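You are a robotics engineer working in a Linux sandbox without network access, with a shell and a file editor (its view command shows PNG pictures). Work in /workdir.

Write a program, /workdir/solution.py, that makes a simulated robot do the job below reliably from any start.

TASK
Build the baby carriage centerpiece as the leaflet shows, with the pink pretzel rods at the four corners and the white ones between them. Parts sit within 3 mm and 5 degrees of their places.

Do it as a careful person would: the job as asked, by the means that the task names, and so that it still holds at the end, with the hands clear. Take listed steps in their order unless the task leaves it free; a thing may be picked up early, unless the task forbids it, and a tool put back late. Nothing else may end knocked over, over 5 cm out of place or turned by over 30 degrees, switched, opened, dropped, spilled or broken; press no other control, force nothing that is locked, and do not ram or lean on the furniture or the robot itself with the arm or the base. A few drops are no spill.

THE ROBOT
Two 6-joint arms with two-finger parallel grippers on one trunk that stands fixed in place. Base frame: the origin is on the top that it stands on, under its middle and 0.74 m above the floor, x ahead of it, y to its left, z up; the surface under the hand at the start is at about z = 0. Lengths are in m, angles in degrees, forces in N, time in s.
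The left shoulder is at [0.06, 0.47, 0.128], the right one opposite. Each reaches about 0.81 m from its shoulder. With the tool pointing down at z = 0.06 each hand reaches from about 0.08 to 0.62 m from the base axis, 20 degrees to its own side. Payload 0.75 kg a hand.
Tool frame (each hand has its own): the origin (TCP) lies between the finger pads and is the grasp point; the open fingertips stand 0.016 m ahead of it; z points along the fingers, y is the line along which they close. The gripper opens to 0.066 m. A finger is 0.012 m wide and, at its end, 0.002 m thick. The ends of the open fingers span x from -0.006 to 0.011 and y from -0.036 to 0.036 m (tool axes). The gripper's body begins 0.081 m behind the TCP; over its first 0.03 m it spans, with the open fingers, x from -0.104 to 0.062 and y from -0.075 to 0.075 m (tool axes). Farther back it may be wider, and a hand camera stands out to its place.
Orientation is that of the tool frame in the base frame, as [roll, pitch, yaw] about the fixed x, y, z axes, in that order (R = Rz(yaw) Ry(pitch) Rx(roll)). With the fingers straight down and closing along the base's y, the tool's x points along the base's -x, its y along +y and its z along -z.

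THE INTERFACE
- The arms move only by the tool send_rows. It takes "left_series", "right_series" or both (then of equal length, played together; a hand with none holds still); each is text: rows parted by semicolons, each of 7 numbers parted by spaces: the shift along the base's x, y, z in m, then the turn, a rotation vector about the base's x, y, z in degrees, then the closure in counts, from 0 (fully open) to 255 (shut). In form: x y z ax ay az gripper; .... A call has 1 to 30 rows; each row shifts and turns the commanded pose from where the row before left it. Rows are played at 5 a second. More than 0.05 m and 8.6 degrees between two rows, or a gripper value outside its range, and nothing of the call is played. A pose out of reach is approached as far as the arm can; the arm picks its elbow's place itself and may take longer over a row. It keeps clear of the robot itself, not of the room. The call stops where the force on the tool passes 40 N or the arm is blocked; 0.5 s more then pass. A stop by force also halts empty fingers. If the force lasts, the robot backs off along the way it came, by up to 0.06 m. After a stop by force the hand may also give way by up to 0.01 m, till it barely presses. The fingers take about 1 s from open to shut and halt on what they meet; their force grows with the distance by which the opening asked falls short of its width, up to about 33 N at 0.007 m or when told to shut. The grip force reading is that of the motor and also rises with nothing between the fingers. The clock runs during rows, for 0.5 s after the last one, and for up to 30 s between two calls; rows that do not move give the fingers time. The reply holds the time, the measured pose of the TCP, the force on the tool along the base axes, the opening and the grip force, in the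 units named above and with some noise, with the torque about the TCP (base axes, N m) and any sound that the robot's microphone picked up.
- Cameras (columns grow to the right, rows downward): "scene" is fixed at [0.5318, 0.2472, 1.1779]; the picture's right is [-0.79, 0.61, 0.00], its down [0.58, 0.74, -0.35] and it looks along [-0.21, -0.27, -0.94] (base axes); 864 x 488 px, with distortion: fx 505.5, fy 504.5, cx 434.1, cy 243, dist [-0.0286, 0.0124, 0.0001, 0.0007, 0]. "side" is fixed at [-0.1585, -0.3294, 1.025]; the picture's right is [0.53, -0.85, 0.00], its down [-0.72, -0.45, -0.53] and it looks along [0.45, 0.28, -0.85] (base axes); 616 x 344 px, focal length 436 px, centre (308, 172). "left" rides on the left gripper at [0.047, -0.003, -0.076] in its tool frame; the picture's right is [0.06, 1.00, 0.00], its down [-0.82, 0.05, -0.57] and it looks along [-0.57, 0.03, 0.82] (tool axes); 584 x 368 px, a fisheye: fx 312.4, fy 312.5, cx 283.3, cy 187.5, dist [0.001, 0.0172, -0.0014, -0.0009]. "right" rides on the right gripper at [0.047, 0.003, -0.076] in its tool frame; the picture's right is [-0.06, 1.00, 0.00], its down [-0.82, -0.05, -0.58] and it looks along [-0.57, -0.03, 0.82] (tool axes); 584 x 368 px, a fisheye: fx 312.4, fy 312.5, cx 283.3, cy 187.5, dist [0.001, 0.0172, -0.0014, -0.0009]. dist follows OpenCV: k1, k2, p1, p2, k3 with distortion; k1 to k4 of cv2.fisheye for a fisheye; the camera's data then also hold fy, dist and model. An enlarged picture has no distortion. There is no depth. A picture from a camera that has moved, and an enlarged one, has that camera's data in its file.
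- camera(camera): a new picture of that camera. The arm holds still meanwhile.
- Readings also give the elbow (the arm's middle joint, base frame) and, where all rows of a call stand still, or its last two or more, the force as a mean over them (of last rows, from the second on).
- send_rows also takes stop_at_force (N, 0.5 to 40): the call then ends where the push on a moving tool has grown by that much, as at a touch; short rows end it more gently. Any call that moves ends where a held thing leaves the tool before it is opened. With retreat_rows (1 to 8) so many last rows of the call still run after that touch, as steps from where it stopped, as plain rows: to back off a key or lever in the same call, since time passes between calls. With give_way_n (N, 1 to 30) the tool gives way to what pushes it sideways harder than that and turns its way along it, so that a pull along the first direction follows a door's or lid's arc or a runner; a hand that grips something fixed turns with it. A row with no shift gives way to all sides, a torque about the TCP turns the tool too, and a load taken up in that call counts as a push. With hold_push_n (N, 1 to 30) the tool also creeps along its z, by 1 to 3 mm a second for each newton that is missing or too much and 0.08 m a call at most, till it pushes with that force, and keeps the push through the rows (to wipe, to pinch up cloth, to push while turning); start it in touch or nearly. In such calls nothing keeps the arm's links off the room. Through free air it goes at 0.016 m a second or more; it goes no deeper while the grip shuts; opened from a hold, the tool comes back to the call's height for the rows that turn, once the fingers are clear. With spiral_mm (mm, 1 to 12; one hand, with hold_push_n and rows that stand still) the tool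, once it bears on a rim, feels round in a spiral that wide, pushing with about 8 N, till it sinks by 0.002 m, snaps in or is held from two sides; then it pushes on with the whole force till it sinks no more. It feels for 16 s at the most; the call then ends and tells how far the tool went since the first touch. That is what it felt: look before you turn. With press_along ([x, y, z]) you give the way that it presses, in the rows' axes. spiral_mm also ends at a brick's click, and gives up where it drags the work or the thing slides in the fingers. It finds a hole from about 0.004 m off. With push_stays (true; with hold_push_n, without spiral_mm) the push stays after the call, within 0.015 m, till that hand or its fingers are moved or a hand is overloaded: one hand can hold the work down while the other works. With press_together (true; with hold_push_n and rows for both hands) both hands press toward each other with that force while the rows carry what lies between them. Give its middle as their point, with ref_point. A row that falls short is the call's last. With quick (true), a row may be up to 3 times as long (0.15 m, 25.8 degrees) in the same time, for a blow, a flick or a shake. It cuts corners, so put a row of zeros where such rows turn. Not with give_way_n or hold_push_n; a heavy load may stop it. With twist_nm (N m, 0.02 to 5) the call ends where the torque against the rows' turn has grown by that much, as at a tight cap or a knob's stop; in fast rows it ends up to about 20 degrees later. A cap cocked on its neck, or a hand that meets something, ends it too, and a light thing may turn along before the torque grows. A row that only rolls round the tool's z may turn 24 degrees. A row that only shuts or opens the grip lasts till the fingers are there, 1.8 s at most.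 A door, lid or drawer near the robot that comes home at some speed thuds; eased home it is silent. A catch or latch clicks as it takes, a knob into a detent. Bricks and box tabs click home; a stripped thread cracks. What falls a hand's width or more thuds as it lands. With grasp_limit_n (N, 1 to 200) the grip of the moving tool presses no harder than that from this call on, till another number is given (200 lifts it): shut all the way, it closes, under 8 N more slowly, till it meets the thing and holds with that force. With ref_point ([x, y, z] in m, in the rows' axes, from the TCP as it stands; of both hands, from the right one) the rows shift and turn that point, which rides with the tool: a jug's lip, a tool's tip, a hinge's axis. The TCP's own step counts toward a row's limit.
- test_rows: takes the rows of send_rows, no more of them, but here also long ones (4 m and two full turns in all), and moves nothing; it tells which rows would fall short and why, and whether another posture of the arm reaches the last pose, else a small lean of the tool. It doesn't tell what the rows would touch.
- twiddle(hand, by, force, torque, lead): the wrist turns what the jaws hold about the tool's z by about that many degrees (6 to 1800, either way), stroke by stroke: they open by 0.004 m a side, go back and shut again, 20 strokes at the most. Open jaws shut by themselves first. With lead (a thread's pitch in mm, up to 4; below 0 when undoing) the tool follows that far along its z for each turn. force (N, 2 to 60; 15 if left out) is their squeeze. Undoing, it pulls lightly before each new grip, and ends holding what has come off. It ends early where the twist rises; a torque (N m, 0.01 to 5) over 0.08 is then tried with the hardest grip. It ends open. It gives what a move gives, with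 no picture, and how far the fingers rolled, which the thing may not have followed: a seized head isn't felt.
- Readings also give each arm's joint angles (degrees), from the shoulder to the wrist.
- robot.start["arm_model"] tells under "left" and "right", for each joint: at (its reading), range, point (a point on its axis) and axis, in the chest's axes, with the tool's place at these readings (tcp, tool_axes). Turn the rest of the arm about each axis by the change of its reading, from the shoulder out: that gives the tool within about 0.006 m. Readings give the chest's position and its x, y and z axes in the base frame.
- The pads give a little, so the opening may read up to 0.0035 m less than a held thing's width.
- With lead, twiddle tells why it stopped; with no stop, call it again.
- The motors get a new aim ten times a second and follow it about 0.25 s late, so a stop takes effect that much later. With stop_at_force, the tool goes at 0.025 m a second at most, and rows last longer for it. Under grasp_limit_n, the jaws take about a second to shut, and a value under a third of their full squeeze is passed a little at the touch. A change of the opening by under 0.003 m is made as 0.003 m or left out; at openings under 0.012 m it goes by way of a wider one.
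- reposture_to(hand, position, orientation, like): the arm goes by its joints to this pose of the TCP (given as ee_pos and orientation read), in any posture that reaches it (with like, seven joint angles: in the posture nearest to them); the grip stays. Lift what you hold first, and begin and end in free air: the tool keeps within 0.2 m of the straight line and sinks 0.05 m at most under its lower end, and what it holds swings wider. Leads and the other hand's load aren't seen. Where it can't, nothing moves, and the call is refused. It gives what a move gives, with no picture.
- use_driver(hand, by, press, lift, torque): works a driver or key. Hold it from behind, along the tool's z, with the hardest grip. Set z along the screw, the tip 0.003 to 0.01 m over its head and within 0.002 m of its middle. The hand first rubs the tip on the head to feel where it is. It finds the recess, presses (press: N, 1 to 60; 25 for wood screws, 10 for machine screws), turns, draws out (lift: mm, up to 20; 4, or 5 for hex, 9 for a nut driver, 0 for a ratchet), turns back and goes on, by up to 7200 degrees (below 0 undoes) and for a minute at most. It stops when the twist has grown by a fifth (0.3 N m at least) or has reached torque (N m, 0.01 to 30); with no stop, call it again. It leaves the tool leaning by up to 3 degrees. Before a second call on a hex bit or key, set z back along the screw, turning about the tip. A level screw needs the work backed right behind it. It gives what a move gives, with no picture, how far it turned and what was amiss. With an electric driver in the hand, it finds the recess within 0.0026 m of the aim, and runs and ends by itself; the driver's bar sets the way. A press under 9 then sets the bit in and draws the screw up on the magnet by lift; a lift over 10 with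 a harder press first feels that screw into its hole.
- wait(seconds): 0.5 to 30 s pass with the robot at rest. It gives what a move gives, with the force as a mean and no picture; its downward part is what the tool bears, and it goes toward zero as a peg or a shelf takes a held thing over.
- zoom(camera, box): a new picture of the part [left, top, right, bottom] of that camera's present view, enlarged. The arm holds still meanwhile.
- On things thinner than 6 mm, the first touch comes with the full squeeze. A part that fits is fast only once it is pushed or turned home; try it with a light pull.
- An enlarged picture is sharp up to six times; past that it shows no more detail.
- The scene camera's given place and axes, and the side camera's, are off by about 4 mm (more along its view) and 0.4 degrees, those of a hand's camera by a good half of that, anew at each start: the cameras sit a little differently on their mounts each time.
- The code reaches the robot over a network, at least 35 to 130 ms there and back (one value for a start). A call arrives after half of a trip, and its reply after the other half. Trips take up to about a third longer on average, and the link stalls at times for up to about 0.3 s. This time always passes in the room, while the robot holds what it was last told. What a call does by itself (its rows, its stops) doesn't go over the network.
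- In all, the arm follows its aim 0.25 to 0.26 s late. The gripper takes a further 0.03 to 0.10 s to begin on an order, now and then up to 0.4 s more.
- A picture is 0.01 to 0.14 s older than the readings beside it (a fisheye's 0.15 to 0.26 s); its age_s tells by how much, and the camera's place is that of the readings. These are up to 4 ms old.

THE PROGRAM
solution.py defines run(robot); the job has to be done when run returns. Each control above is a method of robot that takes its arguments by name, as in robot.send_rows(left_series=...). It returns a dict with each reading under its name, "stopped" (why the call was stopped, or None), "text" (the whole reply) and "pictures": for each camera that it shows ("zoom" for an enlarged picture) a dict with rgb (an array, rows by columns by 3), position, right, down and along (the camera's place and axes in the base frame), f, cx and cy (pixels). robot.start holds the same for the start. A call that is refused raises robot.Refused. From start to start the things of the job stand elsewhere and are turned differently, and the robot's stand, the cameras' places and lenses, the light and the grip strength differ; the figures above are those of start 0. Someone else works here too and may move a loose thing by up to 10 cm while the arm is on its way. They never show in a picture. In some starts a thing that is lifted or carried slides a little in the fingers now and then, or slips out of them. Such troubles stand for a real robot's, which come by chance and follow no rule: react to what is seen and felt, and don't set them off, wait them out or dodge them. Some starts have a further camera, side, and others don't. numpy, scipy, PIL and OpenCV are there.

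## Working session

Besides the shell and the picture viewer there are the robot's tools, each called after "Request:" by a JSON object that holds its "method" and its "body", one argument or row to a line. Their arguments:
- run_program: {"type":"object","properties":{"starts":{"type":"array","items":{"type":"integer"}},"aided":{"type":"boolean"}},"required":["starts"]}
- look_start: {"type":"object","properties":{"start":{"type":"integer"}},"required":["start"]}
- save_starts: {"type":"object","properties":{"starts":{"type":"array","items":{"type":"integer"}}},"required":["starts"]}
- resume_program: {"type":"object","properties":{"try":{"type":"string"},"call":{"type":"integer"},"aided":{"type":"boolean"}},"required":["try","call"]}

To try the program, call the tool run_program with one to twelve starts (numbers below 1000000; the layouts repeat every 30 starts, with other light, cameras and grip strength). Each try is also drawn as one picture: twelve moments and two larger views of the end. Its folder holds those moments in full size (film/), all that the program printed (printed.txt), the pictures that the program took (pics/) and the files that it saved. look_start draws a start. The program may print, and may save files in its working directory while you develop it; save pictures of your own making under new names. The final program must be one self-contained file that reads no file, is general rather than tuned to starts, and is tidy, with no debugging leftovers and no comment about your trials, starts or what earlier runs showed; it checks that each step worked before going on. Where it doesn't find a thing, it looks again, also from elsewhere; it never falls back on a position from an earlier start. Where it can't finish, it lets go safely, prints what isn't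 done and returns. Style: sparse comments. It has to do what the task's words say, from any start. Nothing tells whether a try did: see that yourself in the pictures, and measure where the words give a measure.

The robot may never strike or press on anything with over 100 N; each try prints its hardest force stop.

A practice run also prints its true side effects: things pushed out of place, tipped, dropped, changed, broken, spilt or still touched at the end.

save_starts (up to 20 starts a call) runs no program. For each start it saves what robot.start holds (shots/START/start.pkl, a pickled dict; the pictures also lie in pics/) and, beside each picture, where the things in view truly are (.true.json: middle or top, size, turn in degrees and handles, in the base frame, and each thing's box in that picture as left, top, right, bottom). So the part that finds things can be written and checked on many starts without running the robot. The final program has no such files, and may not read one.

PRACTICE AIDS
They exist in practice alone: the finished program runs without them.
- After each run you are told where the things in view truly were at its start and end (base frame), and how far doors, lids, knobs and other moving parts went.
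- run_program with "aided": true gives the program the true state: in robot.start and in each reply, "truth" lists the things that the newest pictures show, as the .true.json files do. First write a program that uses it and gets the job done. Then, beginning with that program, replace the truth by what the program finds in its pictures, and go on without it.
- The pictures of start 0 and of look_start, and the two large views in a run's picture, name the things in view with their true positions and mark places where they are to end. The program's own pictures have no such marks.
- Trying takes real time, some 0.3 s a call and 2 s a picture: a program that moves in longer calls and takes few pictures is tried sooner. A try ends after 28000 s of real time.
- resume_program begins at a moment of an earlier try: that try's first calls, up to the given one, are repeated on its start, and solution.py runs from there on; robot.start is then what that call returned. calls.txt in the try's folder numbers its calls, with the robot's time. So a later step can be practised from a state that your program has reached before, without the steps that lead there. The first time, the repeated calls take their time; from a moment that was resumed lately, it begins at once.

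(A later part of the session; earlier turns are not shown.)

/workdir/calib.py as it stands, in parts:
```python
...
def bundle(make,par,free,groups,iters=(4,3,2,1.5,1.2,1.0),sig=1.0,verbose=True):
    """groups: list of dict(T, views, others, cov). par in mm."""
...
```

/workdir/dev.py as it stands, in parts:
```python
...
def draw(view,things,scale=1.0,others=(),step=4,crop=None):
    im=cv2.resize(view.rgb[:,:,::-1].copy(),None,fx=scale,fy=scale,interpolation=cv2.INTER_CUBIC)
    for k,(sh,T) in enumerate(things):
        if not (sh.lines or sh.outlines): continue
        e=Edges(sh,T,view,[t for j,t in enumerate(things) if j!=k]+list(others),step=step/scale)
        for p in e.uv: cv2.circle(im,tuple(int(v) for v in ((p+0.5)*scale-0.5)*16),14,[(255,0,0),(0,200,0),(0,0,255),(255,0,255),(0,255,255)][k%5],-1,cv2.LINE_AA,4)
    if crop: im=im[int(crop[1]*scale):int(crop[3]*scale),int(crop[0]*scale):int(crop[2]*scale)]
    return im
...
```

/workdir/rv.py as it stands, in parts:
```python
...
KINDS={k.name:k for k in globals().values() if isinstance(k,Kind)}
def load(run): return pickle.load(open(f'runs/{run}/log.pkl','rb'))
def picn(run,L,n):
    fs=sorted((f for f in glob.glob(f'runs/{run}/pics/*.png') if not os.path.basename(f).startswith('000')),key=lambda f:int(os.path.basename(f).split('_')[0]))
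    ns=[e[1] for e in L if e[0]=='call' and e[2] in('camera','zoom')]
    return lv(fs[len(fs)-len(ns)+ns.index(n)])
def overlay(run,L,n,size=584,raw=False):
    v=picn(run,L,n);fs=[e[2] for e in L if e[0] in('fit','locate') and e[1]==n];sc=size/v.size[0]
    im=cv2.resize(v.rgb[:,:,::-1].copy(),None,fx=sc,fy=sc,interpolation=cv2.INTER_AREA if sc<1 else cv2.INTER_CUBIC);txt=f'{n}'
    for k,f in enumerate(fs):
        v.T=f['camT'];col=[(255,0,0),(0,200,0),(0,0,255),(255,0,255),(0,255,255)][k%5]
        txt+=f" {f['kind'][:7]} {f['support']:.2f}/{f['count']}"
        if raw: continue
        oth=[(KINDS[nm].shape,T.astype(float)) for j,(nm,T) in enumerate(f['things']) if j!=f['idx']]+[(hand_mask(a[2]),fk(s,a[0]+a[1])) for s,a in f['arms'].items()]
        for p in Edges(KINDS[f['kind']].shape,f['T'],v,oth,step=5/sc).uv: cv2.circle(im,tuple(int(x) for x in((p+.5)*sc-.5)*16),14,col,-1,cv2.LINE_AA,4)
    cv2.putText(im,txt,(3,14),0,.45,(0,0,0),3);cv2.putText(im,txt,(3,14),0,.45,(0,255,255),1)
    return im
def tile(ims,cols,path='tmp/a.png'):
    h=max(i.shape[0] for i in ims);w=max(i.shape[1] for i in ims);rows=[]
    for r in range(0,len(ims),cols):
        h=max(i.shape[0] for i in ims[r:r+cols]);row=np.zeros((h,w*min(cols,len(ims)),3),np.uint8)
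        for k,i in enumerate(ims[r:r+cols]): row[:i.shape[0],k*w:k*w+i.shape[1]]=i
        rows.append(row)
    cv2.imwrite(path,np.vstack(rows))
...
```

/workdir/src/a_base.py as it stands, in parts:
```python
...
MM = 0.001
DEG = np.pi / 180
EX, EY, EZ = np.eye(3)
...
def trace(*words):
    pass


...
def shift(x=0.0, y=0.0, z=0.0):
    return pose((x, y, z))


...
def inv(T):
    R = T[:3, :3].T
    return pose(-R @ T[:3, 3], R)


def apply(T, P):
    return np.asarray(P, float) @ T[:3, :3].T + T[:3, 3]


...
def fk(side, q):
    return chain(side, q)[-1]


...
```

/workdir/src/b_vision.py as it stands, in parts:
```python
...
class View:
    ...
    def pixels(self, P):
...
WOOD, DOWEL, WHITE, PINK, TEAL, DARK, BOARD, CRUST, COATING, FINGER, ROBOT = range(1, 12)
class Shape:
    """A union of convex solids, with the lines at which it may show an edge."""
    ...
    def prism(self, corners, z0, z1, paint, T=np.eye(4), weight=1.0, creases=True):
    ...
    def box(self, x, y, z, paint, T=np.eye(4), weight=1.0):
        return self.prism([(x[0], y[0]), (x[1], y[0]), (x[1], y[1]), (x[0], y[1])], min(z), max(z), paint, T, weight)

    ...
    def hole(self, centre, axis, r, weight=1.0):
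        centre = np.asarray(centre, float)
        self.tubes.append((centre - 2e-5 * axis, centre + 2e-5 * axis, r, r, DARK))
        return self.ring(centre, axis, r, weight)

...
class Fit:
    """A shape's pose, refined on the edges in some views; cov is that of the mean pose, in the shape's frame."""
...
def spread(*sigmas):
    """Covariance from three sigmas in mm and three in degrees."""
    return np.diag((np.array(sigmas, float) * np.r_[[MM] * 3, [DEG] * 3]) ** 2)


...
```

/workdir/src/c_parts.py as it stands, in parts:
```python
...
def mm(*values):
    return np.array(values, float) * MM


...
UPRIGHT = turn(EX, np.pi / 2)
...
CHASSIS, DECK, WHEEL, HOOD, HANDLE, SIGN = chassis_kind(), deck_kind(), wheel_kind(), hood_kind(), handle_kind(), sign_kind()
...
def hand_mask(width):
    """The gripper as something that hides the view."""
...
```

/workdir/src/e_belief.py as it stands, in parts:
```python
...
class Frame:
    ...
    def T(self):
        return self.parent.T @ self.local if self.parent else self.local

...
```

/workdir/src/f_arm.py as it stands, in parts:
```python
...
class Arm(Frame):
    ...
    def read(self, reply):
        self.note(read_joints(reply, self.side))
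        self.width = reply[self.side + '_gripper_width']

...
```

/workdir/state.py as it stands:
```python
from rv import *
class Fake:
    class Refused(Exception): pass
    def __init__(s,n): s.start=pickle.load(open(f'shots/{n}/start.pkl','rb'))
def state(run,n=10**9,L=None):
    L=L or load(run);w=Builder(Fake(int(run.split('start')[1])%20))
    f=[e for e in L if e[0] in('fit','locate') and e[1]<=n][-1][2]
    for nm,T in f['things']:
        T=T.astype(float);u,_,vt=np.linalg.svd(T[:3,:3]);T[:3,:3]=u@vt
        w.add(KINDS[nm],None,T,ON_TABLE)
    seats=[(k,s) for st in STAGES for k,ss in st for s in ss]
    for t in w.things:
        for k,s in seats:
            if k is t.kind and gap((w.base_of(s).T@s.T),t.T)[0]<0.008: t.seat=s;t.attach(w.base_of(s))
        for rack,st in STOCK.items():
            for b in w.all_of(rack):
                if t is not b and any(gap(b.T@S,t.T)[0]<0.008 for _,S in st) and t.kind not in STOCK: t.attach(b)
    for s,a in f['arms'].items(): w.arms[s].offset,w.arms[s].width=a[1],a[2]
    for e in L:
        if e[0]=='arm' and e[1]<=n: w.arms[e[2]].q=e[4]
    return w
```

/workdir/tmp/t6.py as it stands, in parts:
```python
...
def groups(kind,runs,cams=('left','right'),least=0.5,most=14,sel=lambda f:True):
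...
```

View /workdir/tmp/a.png

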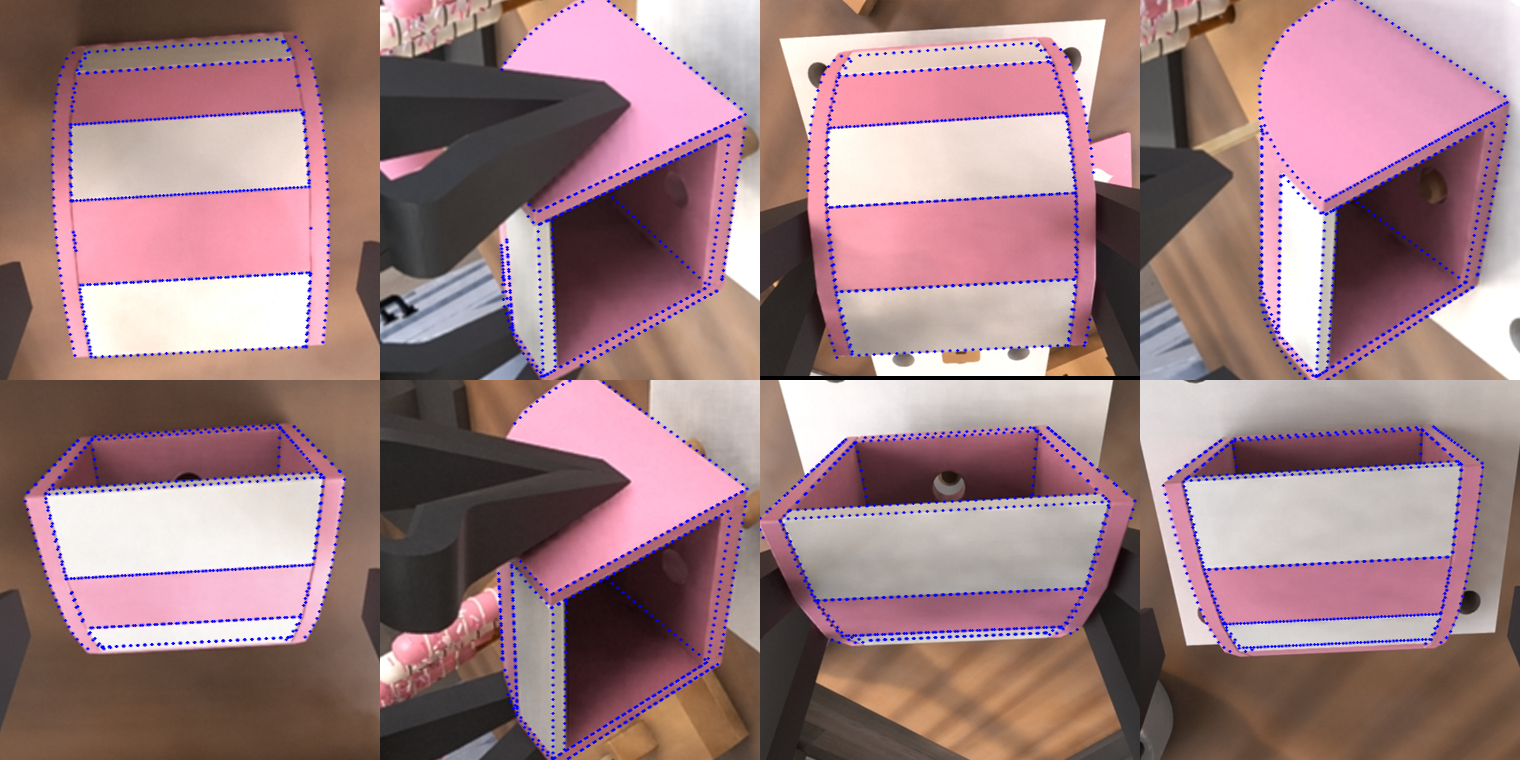

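```bash
cd /workdir && cat > tmp/t8.py <<'EOF'
from t6 import *
d=json.load(open('shots/3/pics/000_scene.true.json'));print([(x['name'],x['size']) for x in d['things'] if 'hood' in x['name'] or 'panel' in x['name'] or 'wheel' in x['name']][-4:])
def hood(p):
    s=Shape();R=p['R']*MM;x0=p['x']*MM;z0=p['z']*MM;w=p['w'];
    arc=lambda r,a:np.c_[x0-r*np.sin(a),z0+r*np.cos(a)]
    for y in (mm(-w,-p['wi']),mm(p['wi'],w)):
        s.prism(np.r_[[(x0-R,0),(x0,0)],arc(R,np.linspace(0,np.pi/2,11))],*y,PINK,UPRIGHT,creases=False);s.lines+=[((x0,v,0),(x0,v,z0+R),1) for v in y]
    a=np.linspace(0,np.pi/2,6)*p['a']/100
    for i in range(5): s.prism(np.r_[arc(p['Rc']*MM,a[i:i+2]),arc(p['Ri']*MM,a[i:i+2][::-1])],-p['wi']*MM,p['wi']*MM,PINK if i%2 else WHITE,UPRIGHT)
    return s.box((p['xb']*MM,x0),mm(-p['wi'],p['wi']),mm(0,p['f']),PINK)
G=groups('hood',['013_start11','013_start15'],most=24)
for g in G: g['cov']=spread(3,3,3,3,3,3)
for z in (4,8):
    GG=[dict(g) for g in G]
    p=bundle(hood,dict(R=60-z,x=28,z=z,w=28.8,wi=25,Rc=59.5-z,Ri=56-z,f=8,xb=-28,a=100),['R','z','w','wi','Rc','Ri','f','xb','a'],GG,iters=(6,5,4,3,2,1.5,1.2,1),sig=3)
    if z==4: keep=p,GG
p,G=keep
ims=[]
for g in G[1::3][:8]:
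    v=g['views'][0];c=v.pixels(apply(g['T'],(0,0,0.03)))[0];s=min(v.f*0.05/np.linalg.norm(apply(g['T'],(0,0,0.03))-v.T[:3,3]),290)
    ims.append(draw(v,[(hood(p),g['T'])],190/s,others=g['others'],step=9,crop=(max(c[0]-s,0),max(c[1]-s,0),c[0]+s,c[1]+s)))
tile(ims,4)
EOF
rm -f tmp/a.png; cd /workdir && PYTHONPATH=/workdir/tmp:$PYTHONPATH ./py tmp/t8.py
```

```text
[('carriage wheel', [0.055, 0.012, 0.055]), ('carriage wheel', [0.055, 0.012, 0.055]), ('carriage wheel', [0.055, 0.012, 0.055]), ('carriage hood', [0.06, 0.058, 0.06])]
support 0.87 R=59.31(0.18) z=-0.31(0.04) w=28.44(0.08) wi=24.56(0.07) Rc=59.49(0.18) Ri=55.56(0.17) f=8.01(0.03) xb=-31.57(0.18) a=91.17(0.05)
support 0.76 R=58.98(0.18) z=0.04(0.08) w=28.49(2.97) wi=24.51(0.07) Rc=59.17(0.18) Ri=55.30(0.17) f=8.12(0.03) xb=-31.29(0.18) a=91.32(0.06)
```

View /workdir/tmp/a.png

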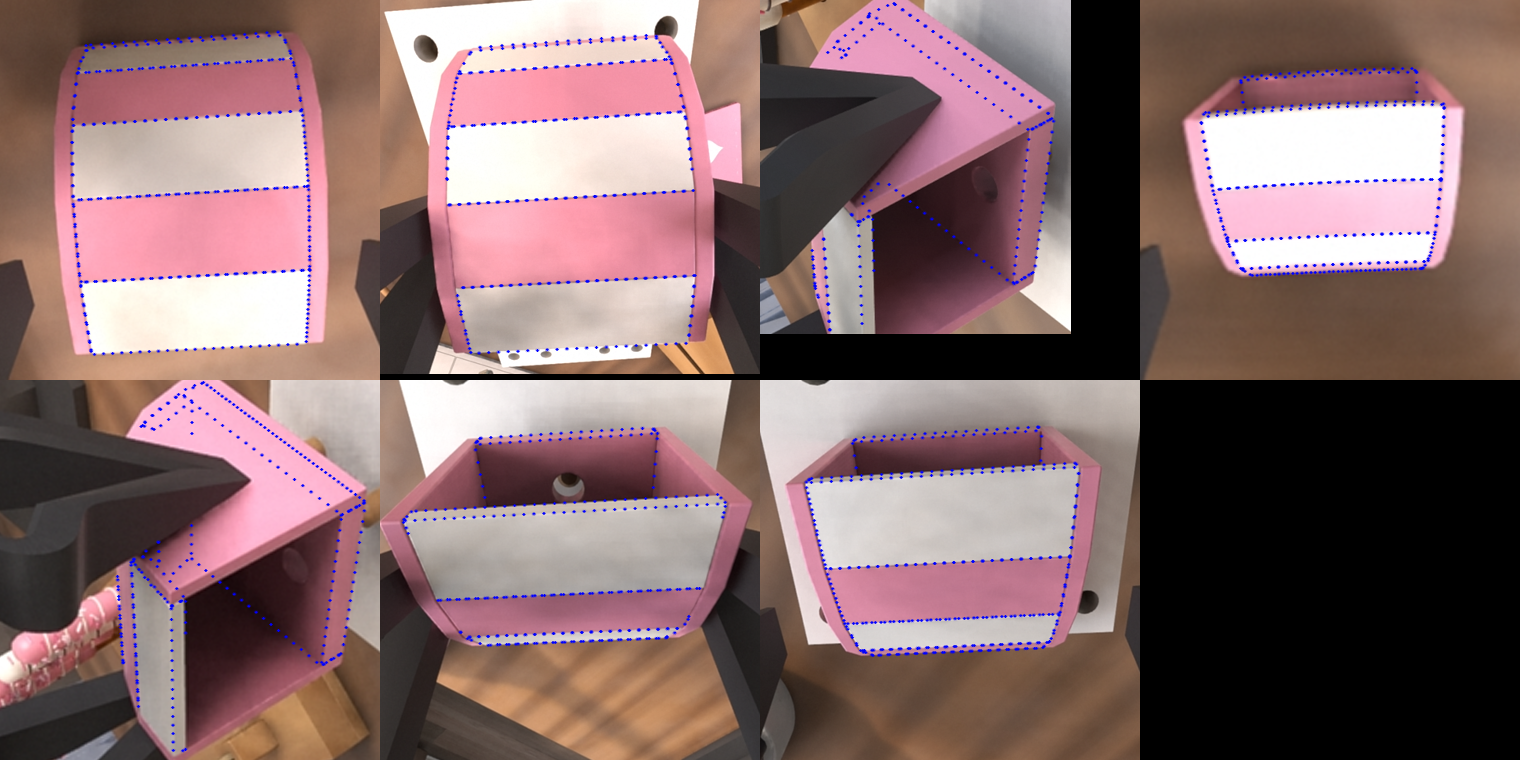

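```bash
cd /workdir && cat > tmp/t8.py <<'EOF'
from t6 import *
def hood(p):
    s=Shape();R=p['R']*MM;x0=0.03;w=p['w']
    arc=lambda r,a:np.c_[x0-r*np.sin(a),r*np.cos(a)]
    for y in (mm(-w,-p['wi']),mm(p['wi'],w)):
        s.prism(np.r_[[(x0,0)],arc(R,np.linspace(0,np.pi/2,9))],*y,PINK,UPRIGHT,creases=False);s.lines+=[((x0,v,0),(x0,v,R),1) for v in y]
    a=np.linspace(0,82,6)*DEG
    for i in range(5): s.prism(np.r_[arc(0.06,a[i:i+2]),arc(p['Ri']*MM,a[i:i+2][::-1])],-p['wi']*MM,p['wi']*MM,PINK if i%2 else WHITE,UPRIGHT)
    s.hole(mm(p['hx'],0,p['f']),EZ,p['hr']*MM)
    return s.box((p['xb']*MM,x0),mm(-p['wi'],p['wi']),mm(0,p['f']),PINK)
G=groups('hood',['013_start11','013_start15'],most=24)
for g in G: g['cov']=spread(3,3,3,3,3,3);g['T']=g['T']@shift(x=-0.002)
p=bundle(hood,dict(R=60,w=28.8,wi=25,Ri=56,f=8,xb=-30,hx=15,hr=4.5),['R','w','wi','Ri','f','xb','hx','hr'],G,iters=(6,5,4,3,2,1.5,1.2,1),sig=3)
ims=[]
for g in G[1::3][:8]:
    v=g['views'][0];c=v.pixels(apply(g['T'],(0,0,0.03)))[0];s=min(v.f*0.05/np.linalg.norm(apply(g['T'],(0,0,0.03))-v.T[:3,3]),290)
    ims.append(draw(v,[(hood(p),g['T'])],190/s,others=g['others'],step=9,crop=(max(c[0]-s,0),max(c[1]-s,0),c[0]+s,c[1]+s)))
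tile(ims[2:6],4)
EOF
rm -f tmp/a.png; cd /workdir && PYTHONPATH=/workdir/tmp:$PYTHONPATH ./py tmp/t8.py
```

```text
support 0.92 R=59.83(0.01) w=28.63(0.01) wi=24.82(0.01) Ri=56.04(0.02) f=8.20(0.02) xb=-30.08(0.02) hx=16.27(0.03) hr=4.96(0.02)
```

View /workdir/tmp/a.png

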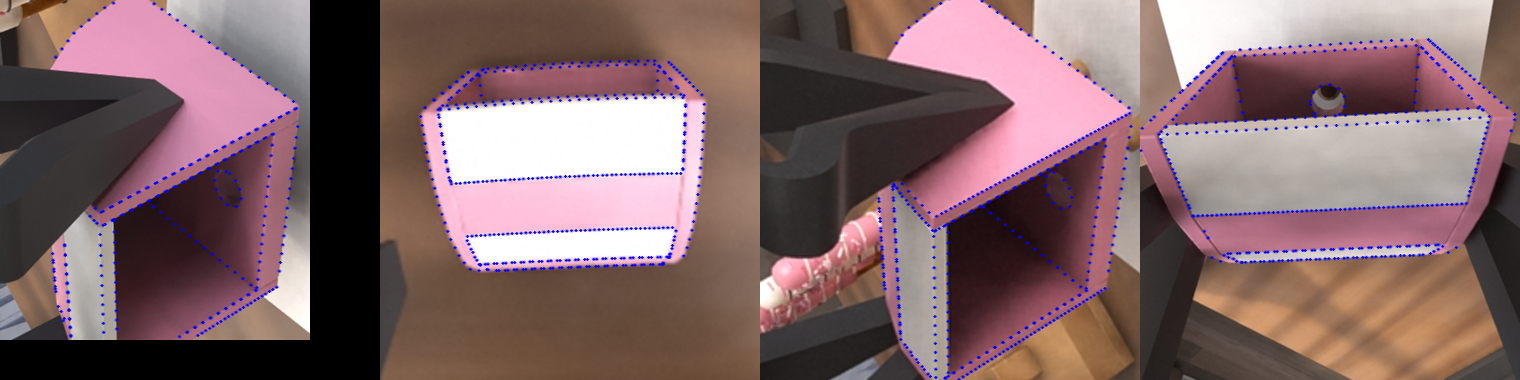

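```bash
cd /workdir
cat > tmp/t9.py <<'EOF'
from state import *
for run in sys.argv[1:]:
    L=load(run);print(run)
    os.system(f"awk '/plan wheel/{{p=1}} /plan hood/{{p=0}} p' runs/{run}/trace.txt | grep -E 'plan|home|shove' | cut -c1-90")
    last={}
    for e in L:
        if e[0]=='fit' and e[2]['kind'] in('chassis','deck') and e[2]['cam'] in('left','right') and e[2]['support']>.5:
            f=e[2];th=[(nm,T.astype(float)) for nm,T in f['things']];C=[T for nm,T in th if nm=='chassis'][0];C=f['T']@inv(th[f['idx']][1])@C
            v=None
            for j,(nm,T) in enumerate(th):
                loc=inv([T for nm,T in th if nm=='chassis'][0])@T
                if nm=='wheel' and abs(abs(loc[1,3])-.056)<.003 and abs(loc[2,3]-.03)<.003 and e[1]-last.get(j,0)>12:
                    v=v or picn(run,L,e[1]);v.T=f['camT']
                    oth=[(KINDS[n2].shape,f['T']@inv(th[f['idx']][1])@T2) for k,(n2,T2) in enumerate(th) if k!=j]+[(hand_mask(a[2]),fk(s,a[0]+a[1])) for s,a in f['arms'].items()]
                    g=max((Fit(WHEEL.shape,C@shift(y=np.sign(loc[1,3])*d)@loc,[v],spread(.5,4,.5,2,.1,2),oth,2*MM) for d in(0,.004,.008)),key=lambda g:g.support)
                    if g.count>80 and g.support>.6: last[j]=e[1];print(f'{e[1]}:',((inv(C)@g.T)[:2,3]*1000).round(1),end=' ')
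    print()
EOF
./py tmp/t9.py 013_start11 013_start17
```

```text
188 458s plan wheel left 0.7 [56. 56. 30.] tilt 45.0
213 514s home [-0.98 -1.9   1.01 -0.08  0.01 -0.25]
217 519s plan wheel left 0.67 [-56.  56.  30.] tilt 45.0
243 582s home [-2.99 -1.11  0.5   0.07  0.3  -0.41]
247 586s shove [ 0.26 -0.03] -135.0 right deck [8 8] [1.11 1.65]
267 645s shoved [-0.78  1.61  0.   -0.   -0.01 -1.33]
267 645s plan wheel left 1.14 [ 56. -56.  30.] tilt 35.0
293 708s home [ 0.64  0.3   0.37 -0.31 -0.15  0.  ]
297 713s plan wheel left 1.77 [-56. -56.  30.] tilt 45.0
325 779s home [ 0.66  2.4   1.28  0.1  -0.1  -0.04]
194 469s plan wheel left 0.7 [ 56. -56.  30.] tilt 45.0
219 529s home [ 0.75  1.8   0.68 -0.08  0.02 -0.39]
223 533s plan wheel left 2.0 [-56. -56.  30.] tilt 45.0
255 614s home [ 0.09  1.08 -0.12 -0.05 -0.08  0.03]
259 619s shove [0.32 0.02] 63.0 left deck [8 8] [0.99 1.04]
278 677s shoved [-0.21 -0.32 -0.    0.    0.01  1.51]
278 677s plan wheel left 0.67 [-56.  56.  30.] tilt 45.0
306 736s home [-1.56 -1.46  0.22  0.04  0.32  0.19]
310 740s plan wheel left 0.7 [56. 56. 30.] tilt 45.0
337 806s home [-0.36 -1.11 -0.38  0.07  0.12 -0.03]
013_start11
216: [55.9 56.2] 235: [56.1 56.2] 297: [ 56.2 -56.6] 316: [ 56.4 -56.3] 329: [ 55.9 -56. ] 329: [-56.1 -56.3] 360: [ 55.5 -56.2] 380: [-56.6 -55.8] 405: [-56.8 -55.6] 423: [ 55.7 -56.2] 
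013_start17
223: [ 56.1 -56.4] 246: [ 55.9 -56.6] 259: [-55.8 -57.2] 259: [ 55.7 -56.6] 310: [-56.   56.3] 329: [-56.1  56.4] 341: [56.  56.3] 
```

```bash
cd /workdir && grep -E "^(238|239|24[0-9]) " runs/013_start11/trace.txt | cut -c1-150; rm -f tmp/a.png; ./py rv.py 013_start11 246 247 256 267 013_start17 258 259 267 278 s=380 c=4
```

```text
238 573s watch [[True, True], [True, True]] [ 0.77 29.37 -1.44  0.01 -0.33  0.03] [0.11 0.07 0.16 0.1  0.82 0.11]
241 577s watch [[True, True]] [ 0.36 25.11 -1.22 -0.16 -0.16  0.17] [0.24 0.08 0.32 0.08 0.82 0.1 ]
242 579s peck 0 [-1.35 -2.78 -1.29  0.11  0.01 -0.56]
243 582s home [-2.99 -1.11  0.5   0.07  0.3  -0.41]
247 586s watch [[False, True], [True, True]] [-0.64  3.66 -0.99  0.57 -0.13 -0.81] [0.16 0.24 0.44 0.24 1.47 0.29]
247 586s shove [ 0.26 -0.03] -135.0 right deck [8 8] [1.11 1.65]Traceback (most recent call last):
  File "/workdir/rv.py", line 32, in <module>
    elif '=' not in a: ims.append(overlay(run,L,int(a),int(o.get('s',500)),'raw' in o))
                                  ~~~~~~~^^^^^^^^^^^^^^^^^^^^^^^^^^^^^^^^^^^^^^^^^^^^^
  File "/workdir/rv.py", line 10, in overlay
    v=picn(run,L,n);fs=[e[2] for e in L if e[0] in('fit','locate') and e[1]==n];sc=size/v.size[0]
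  File "/workdir/rv.py", line 8, in picn
    return lv(fs[len(fs)-len(ns)+ns.index(n)])
                                 ~~~~~~~~^^^
ValueError: 267 is not in list
```

View /workdir/tmp/a.png

```text
The path /workdir/tmp/a.png does not exist. Please provide a valid path.
```

```bash
cd /workdir && python3 - <<'EOF'
s=open('rv.py').read()
s=s.replace("def overlay(run,L,n,size=584,raw=False):\n","def overlay(run,L,n,size=584,raw=False):\n    n=max(e[1] for e in L if e[0]=='call' and e[2] in('camera','zoom') and e[1]<=n)\n")
open('rv.py','w').write(s)
EOF
rm -f tmp/a.png; ./py rv.py 013_start11 241 246 247 256 013_start17 258 259 267 278 s=380 c=4
```

```text
(no output)
```

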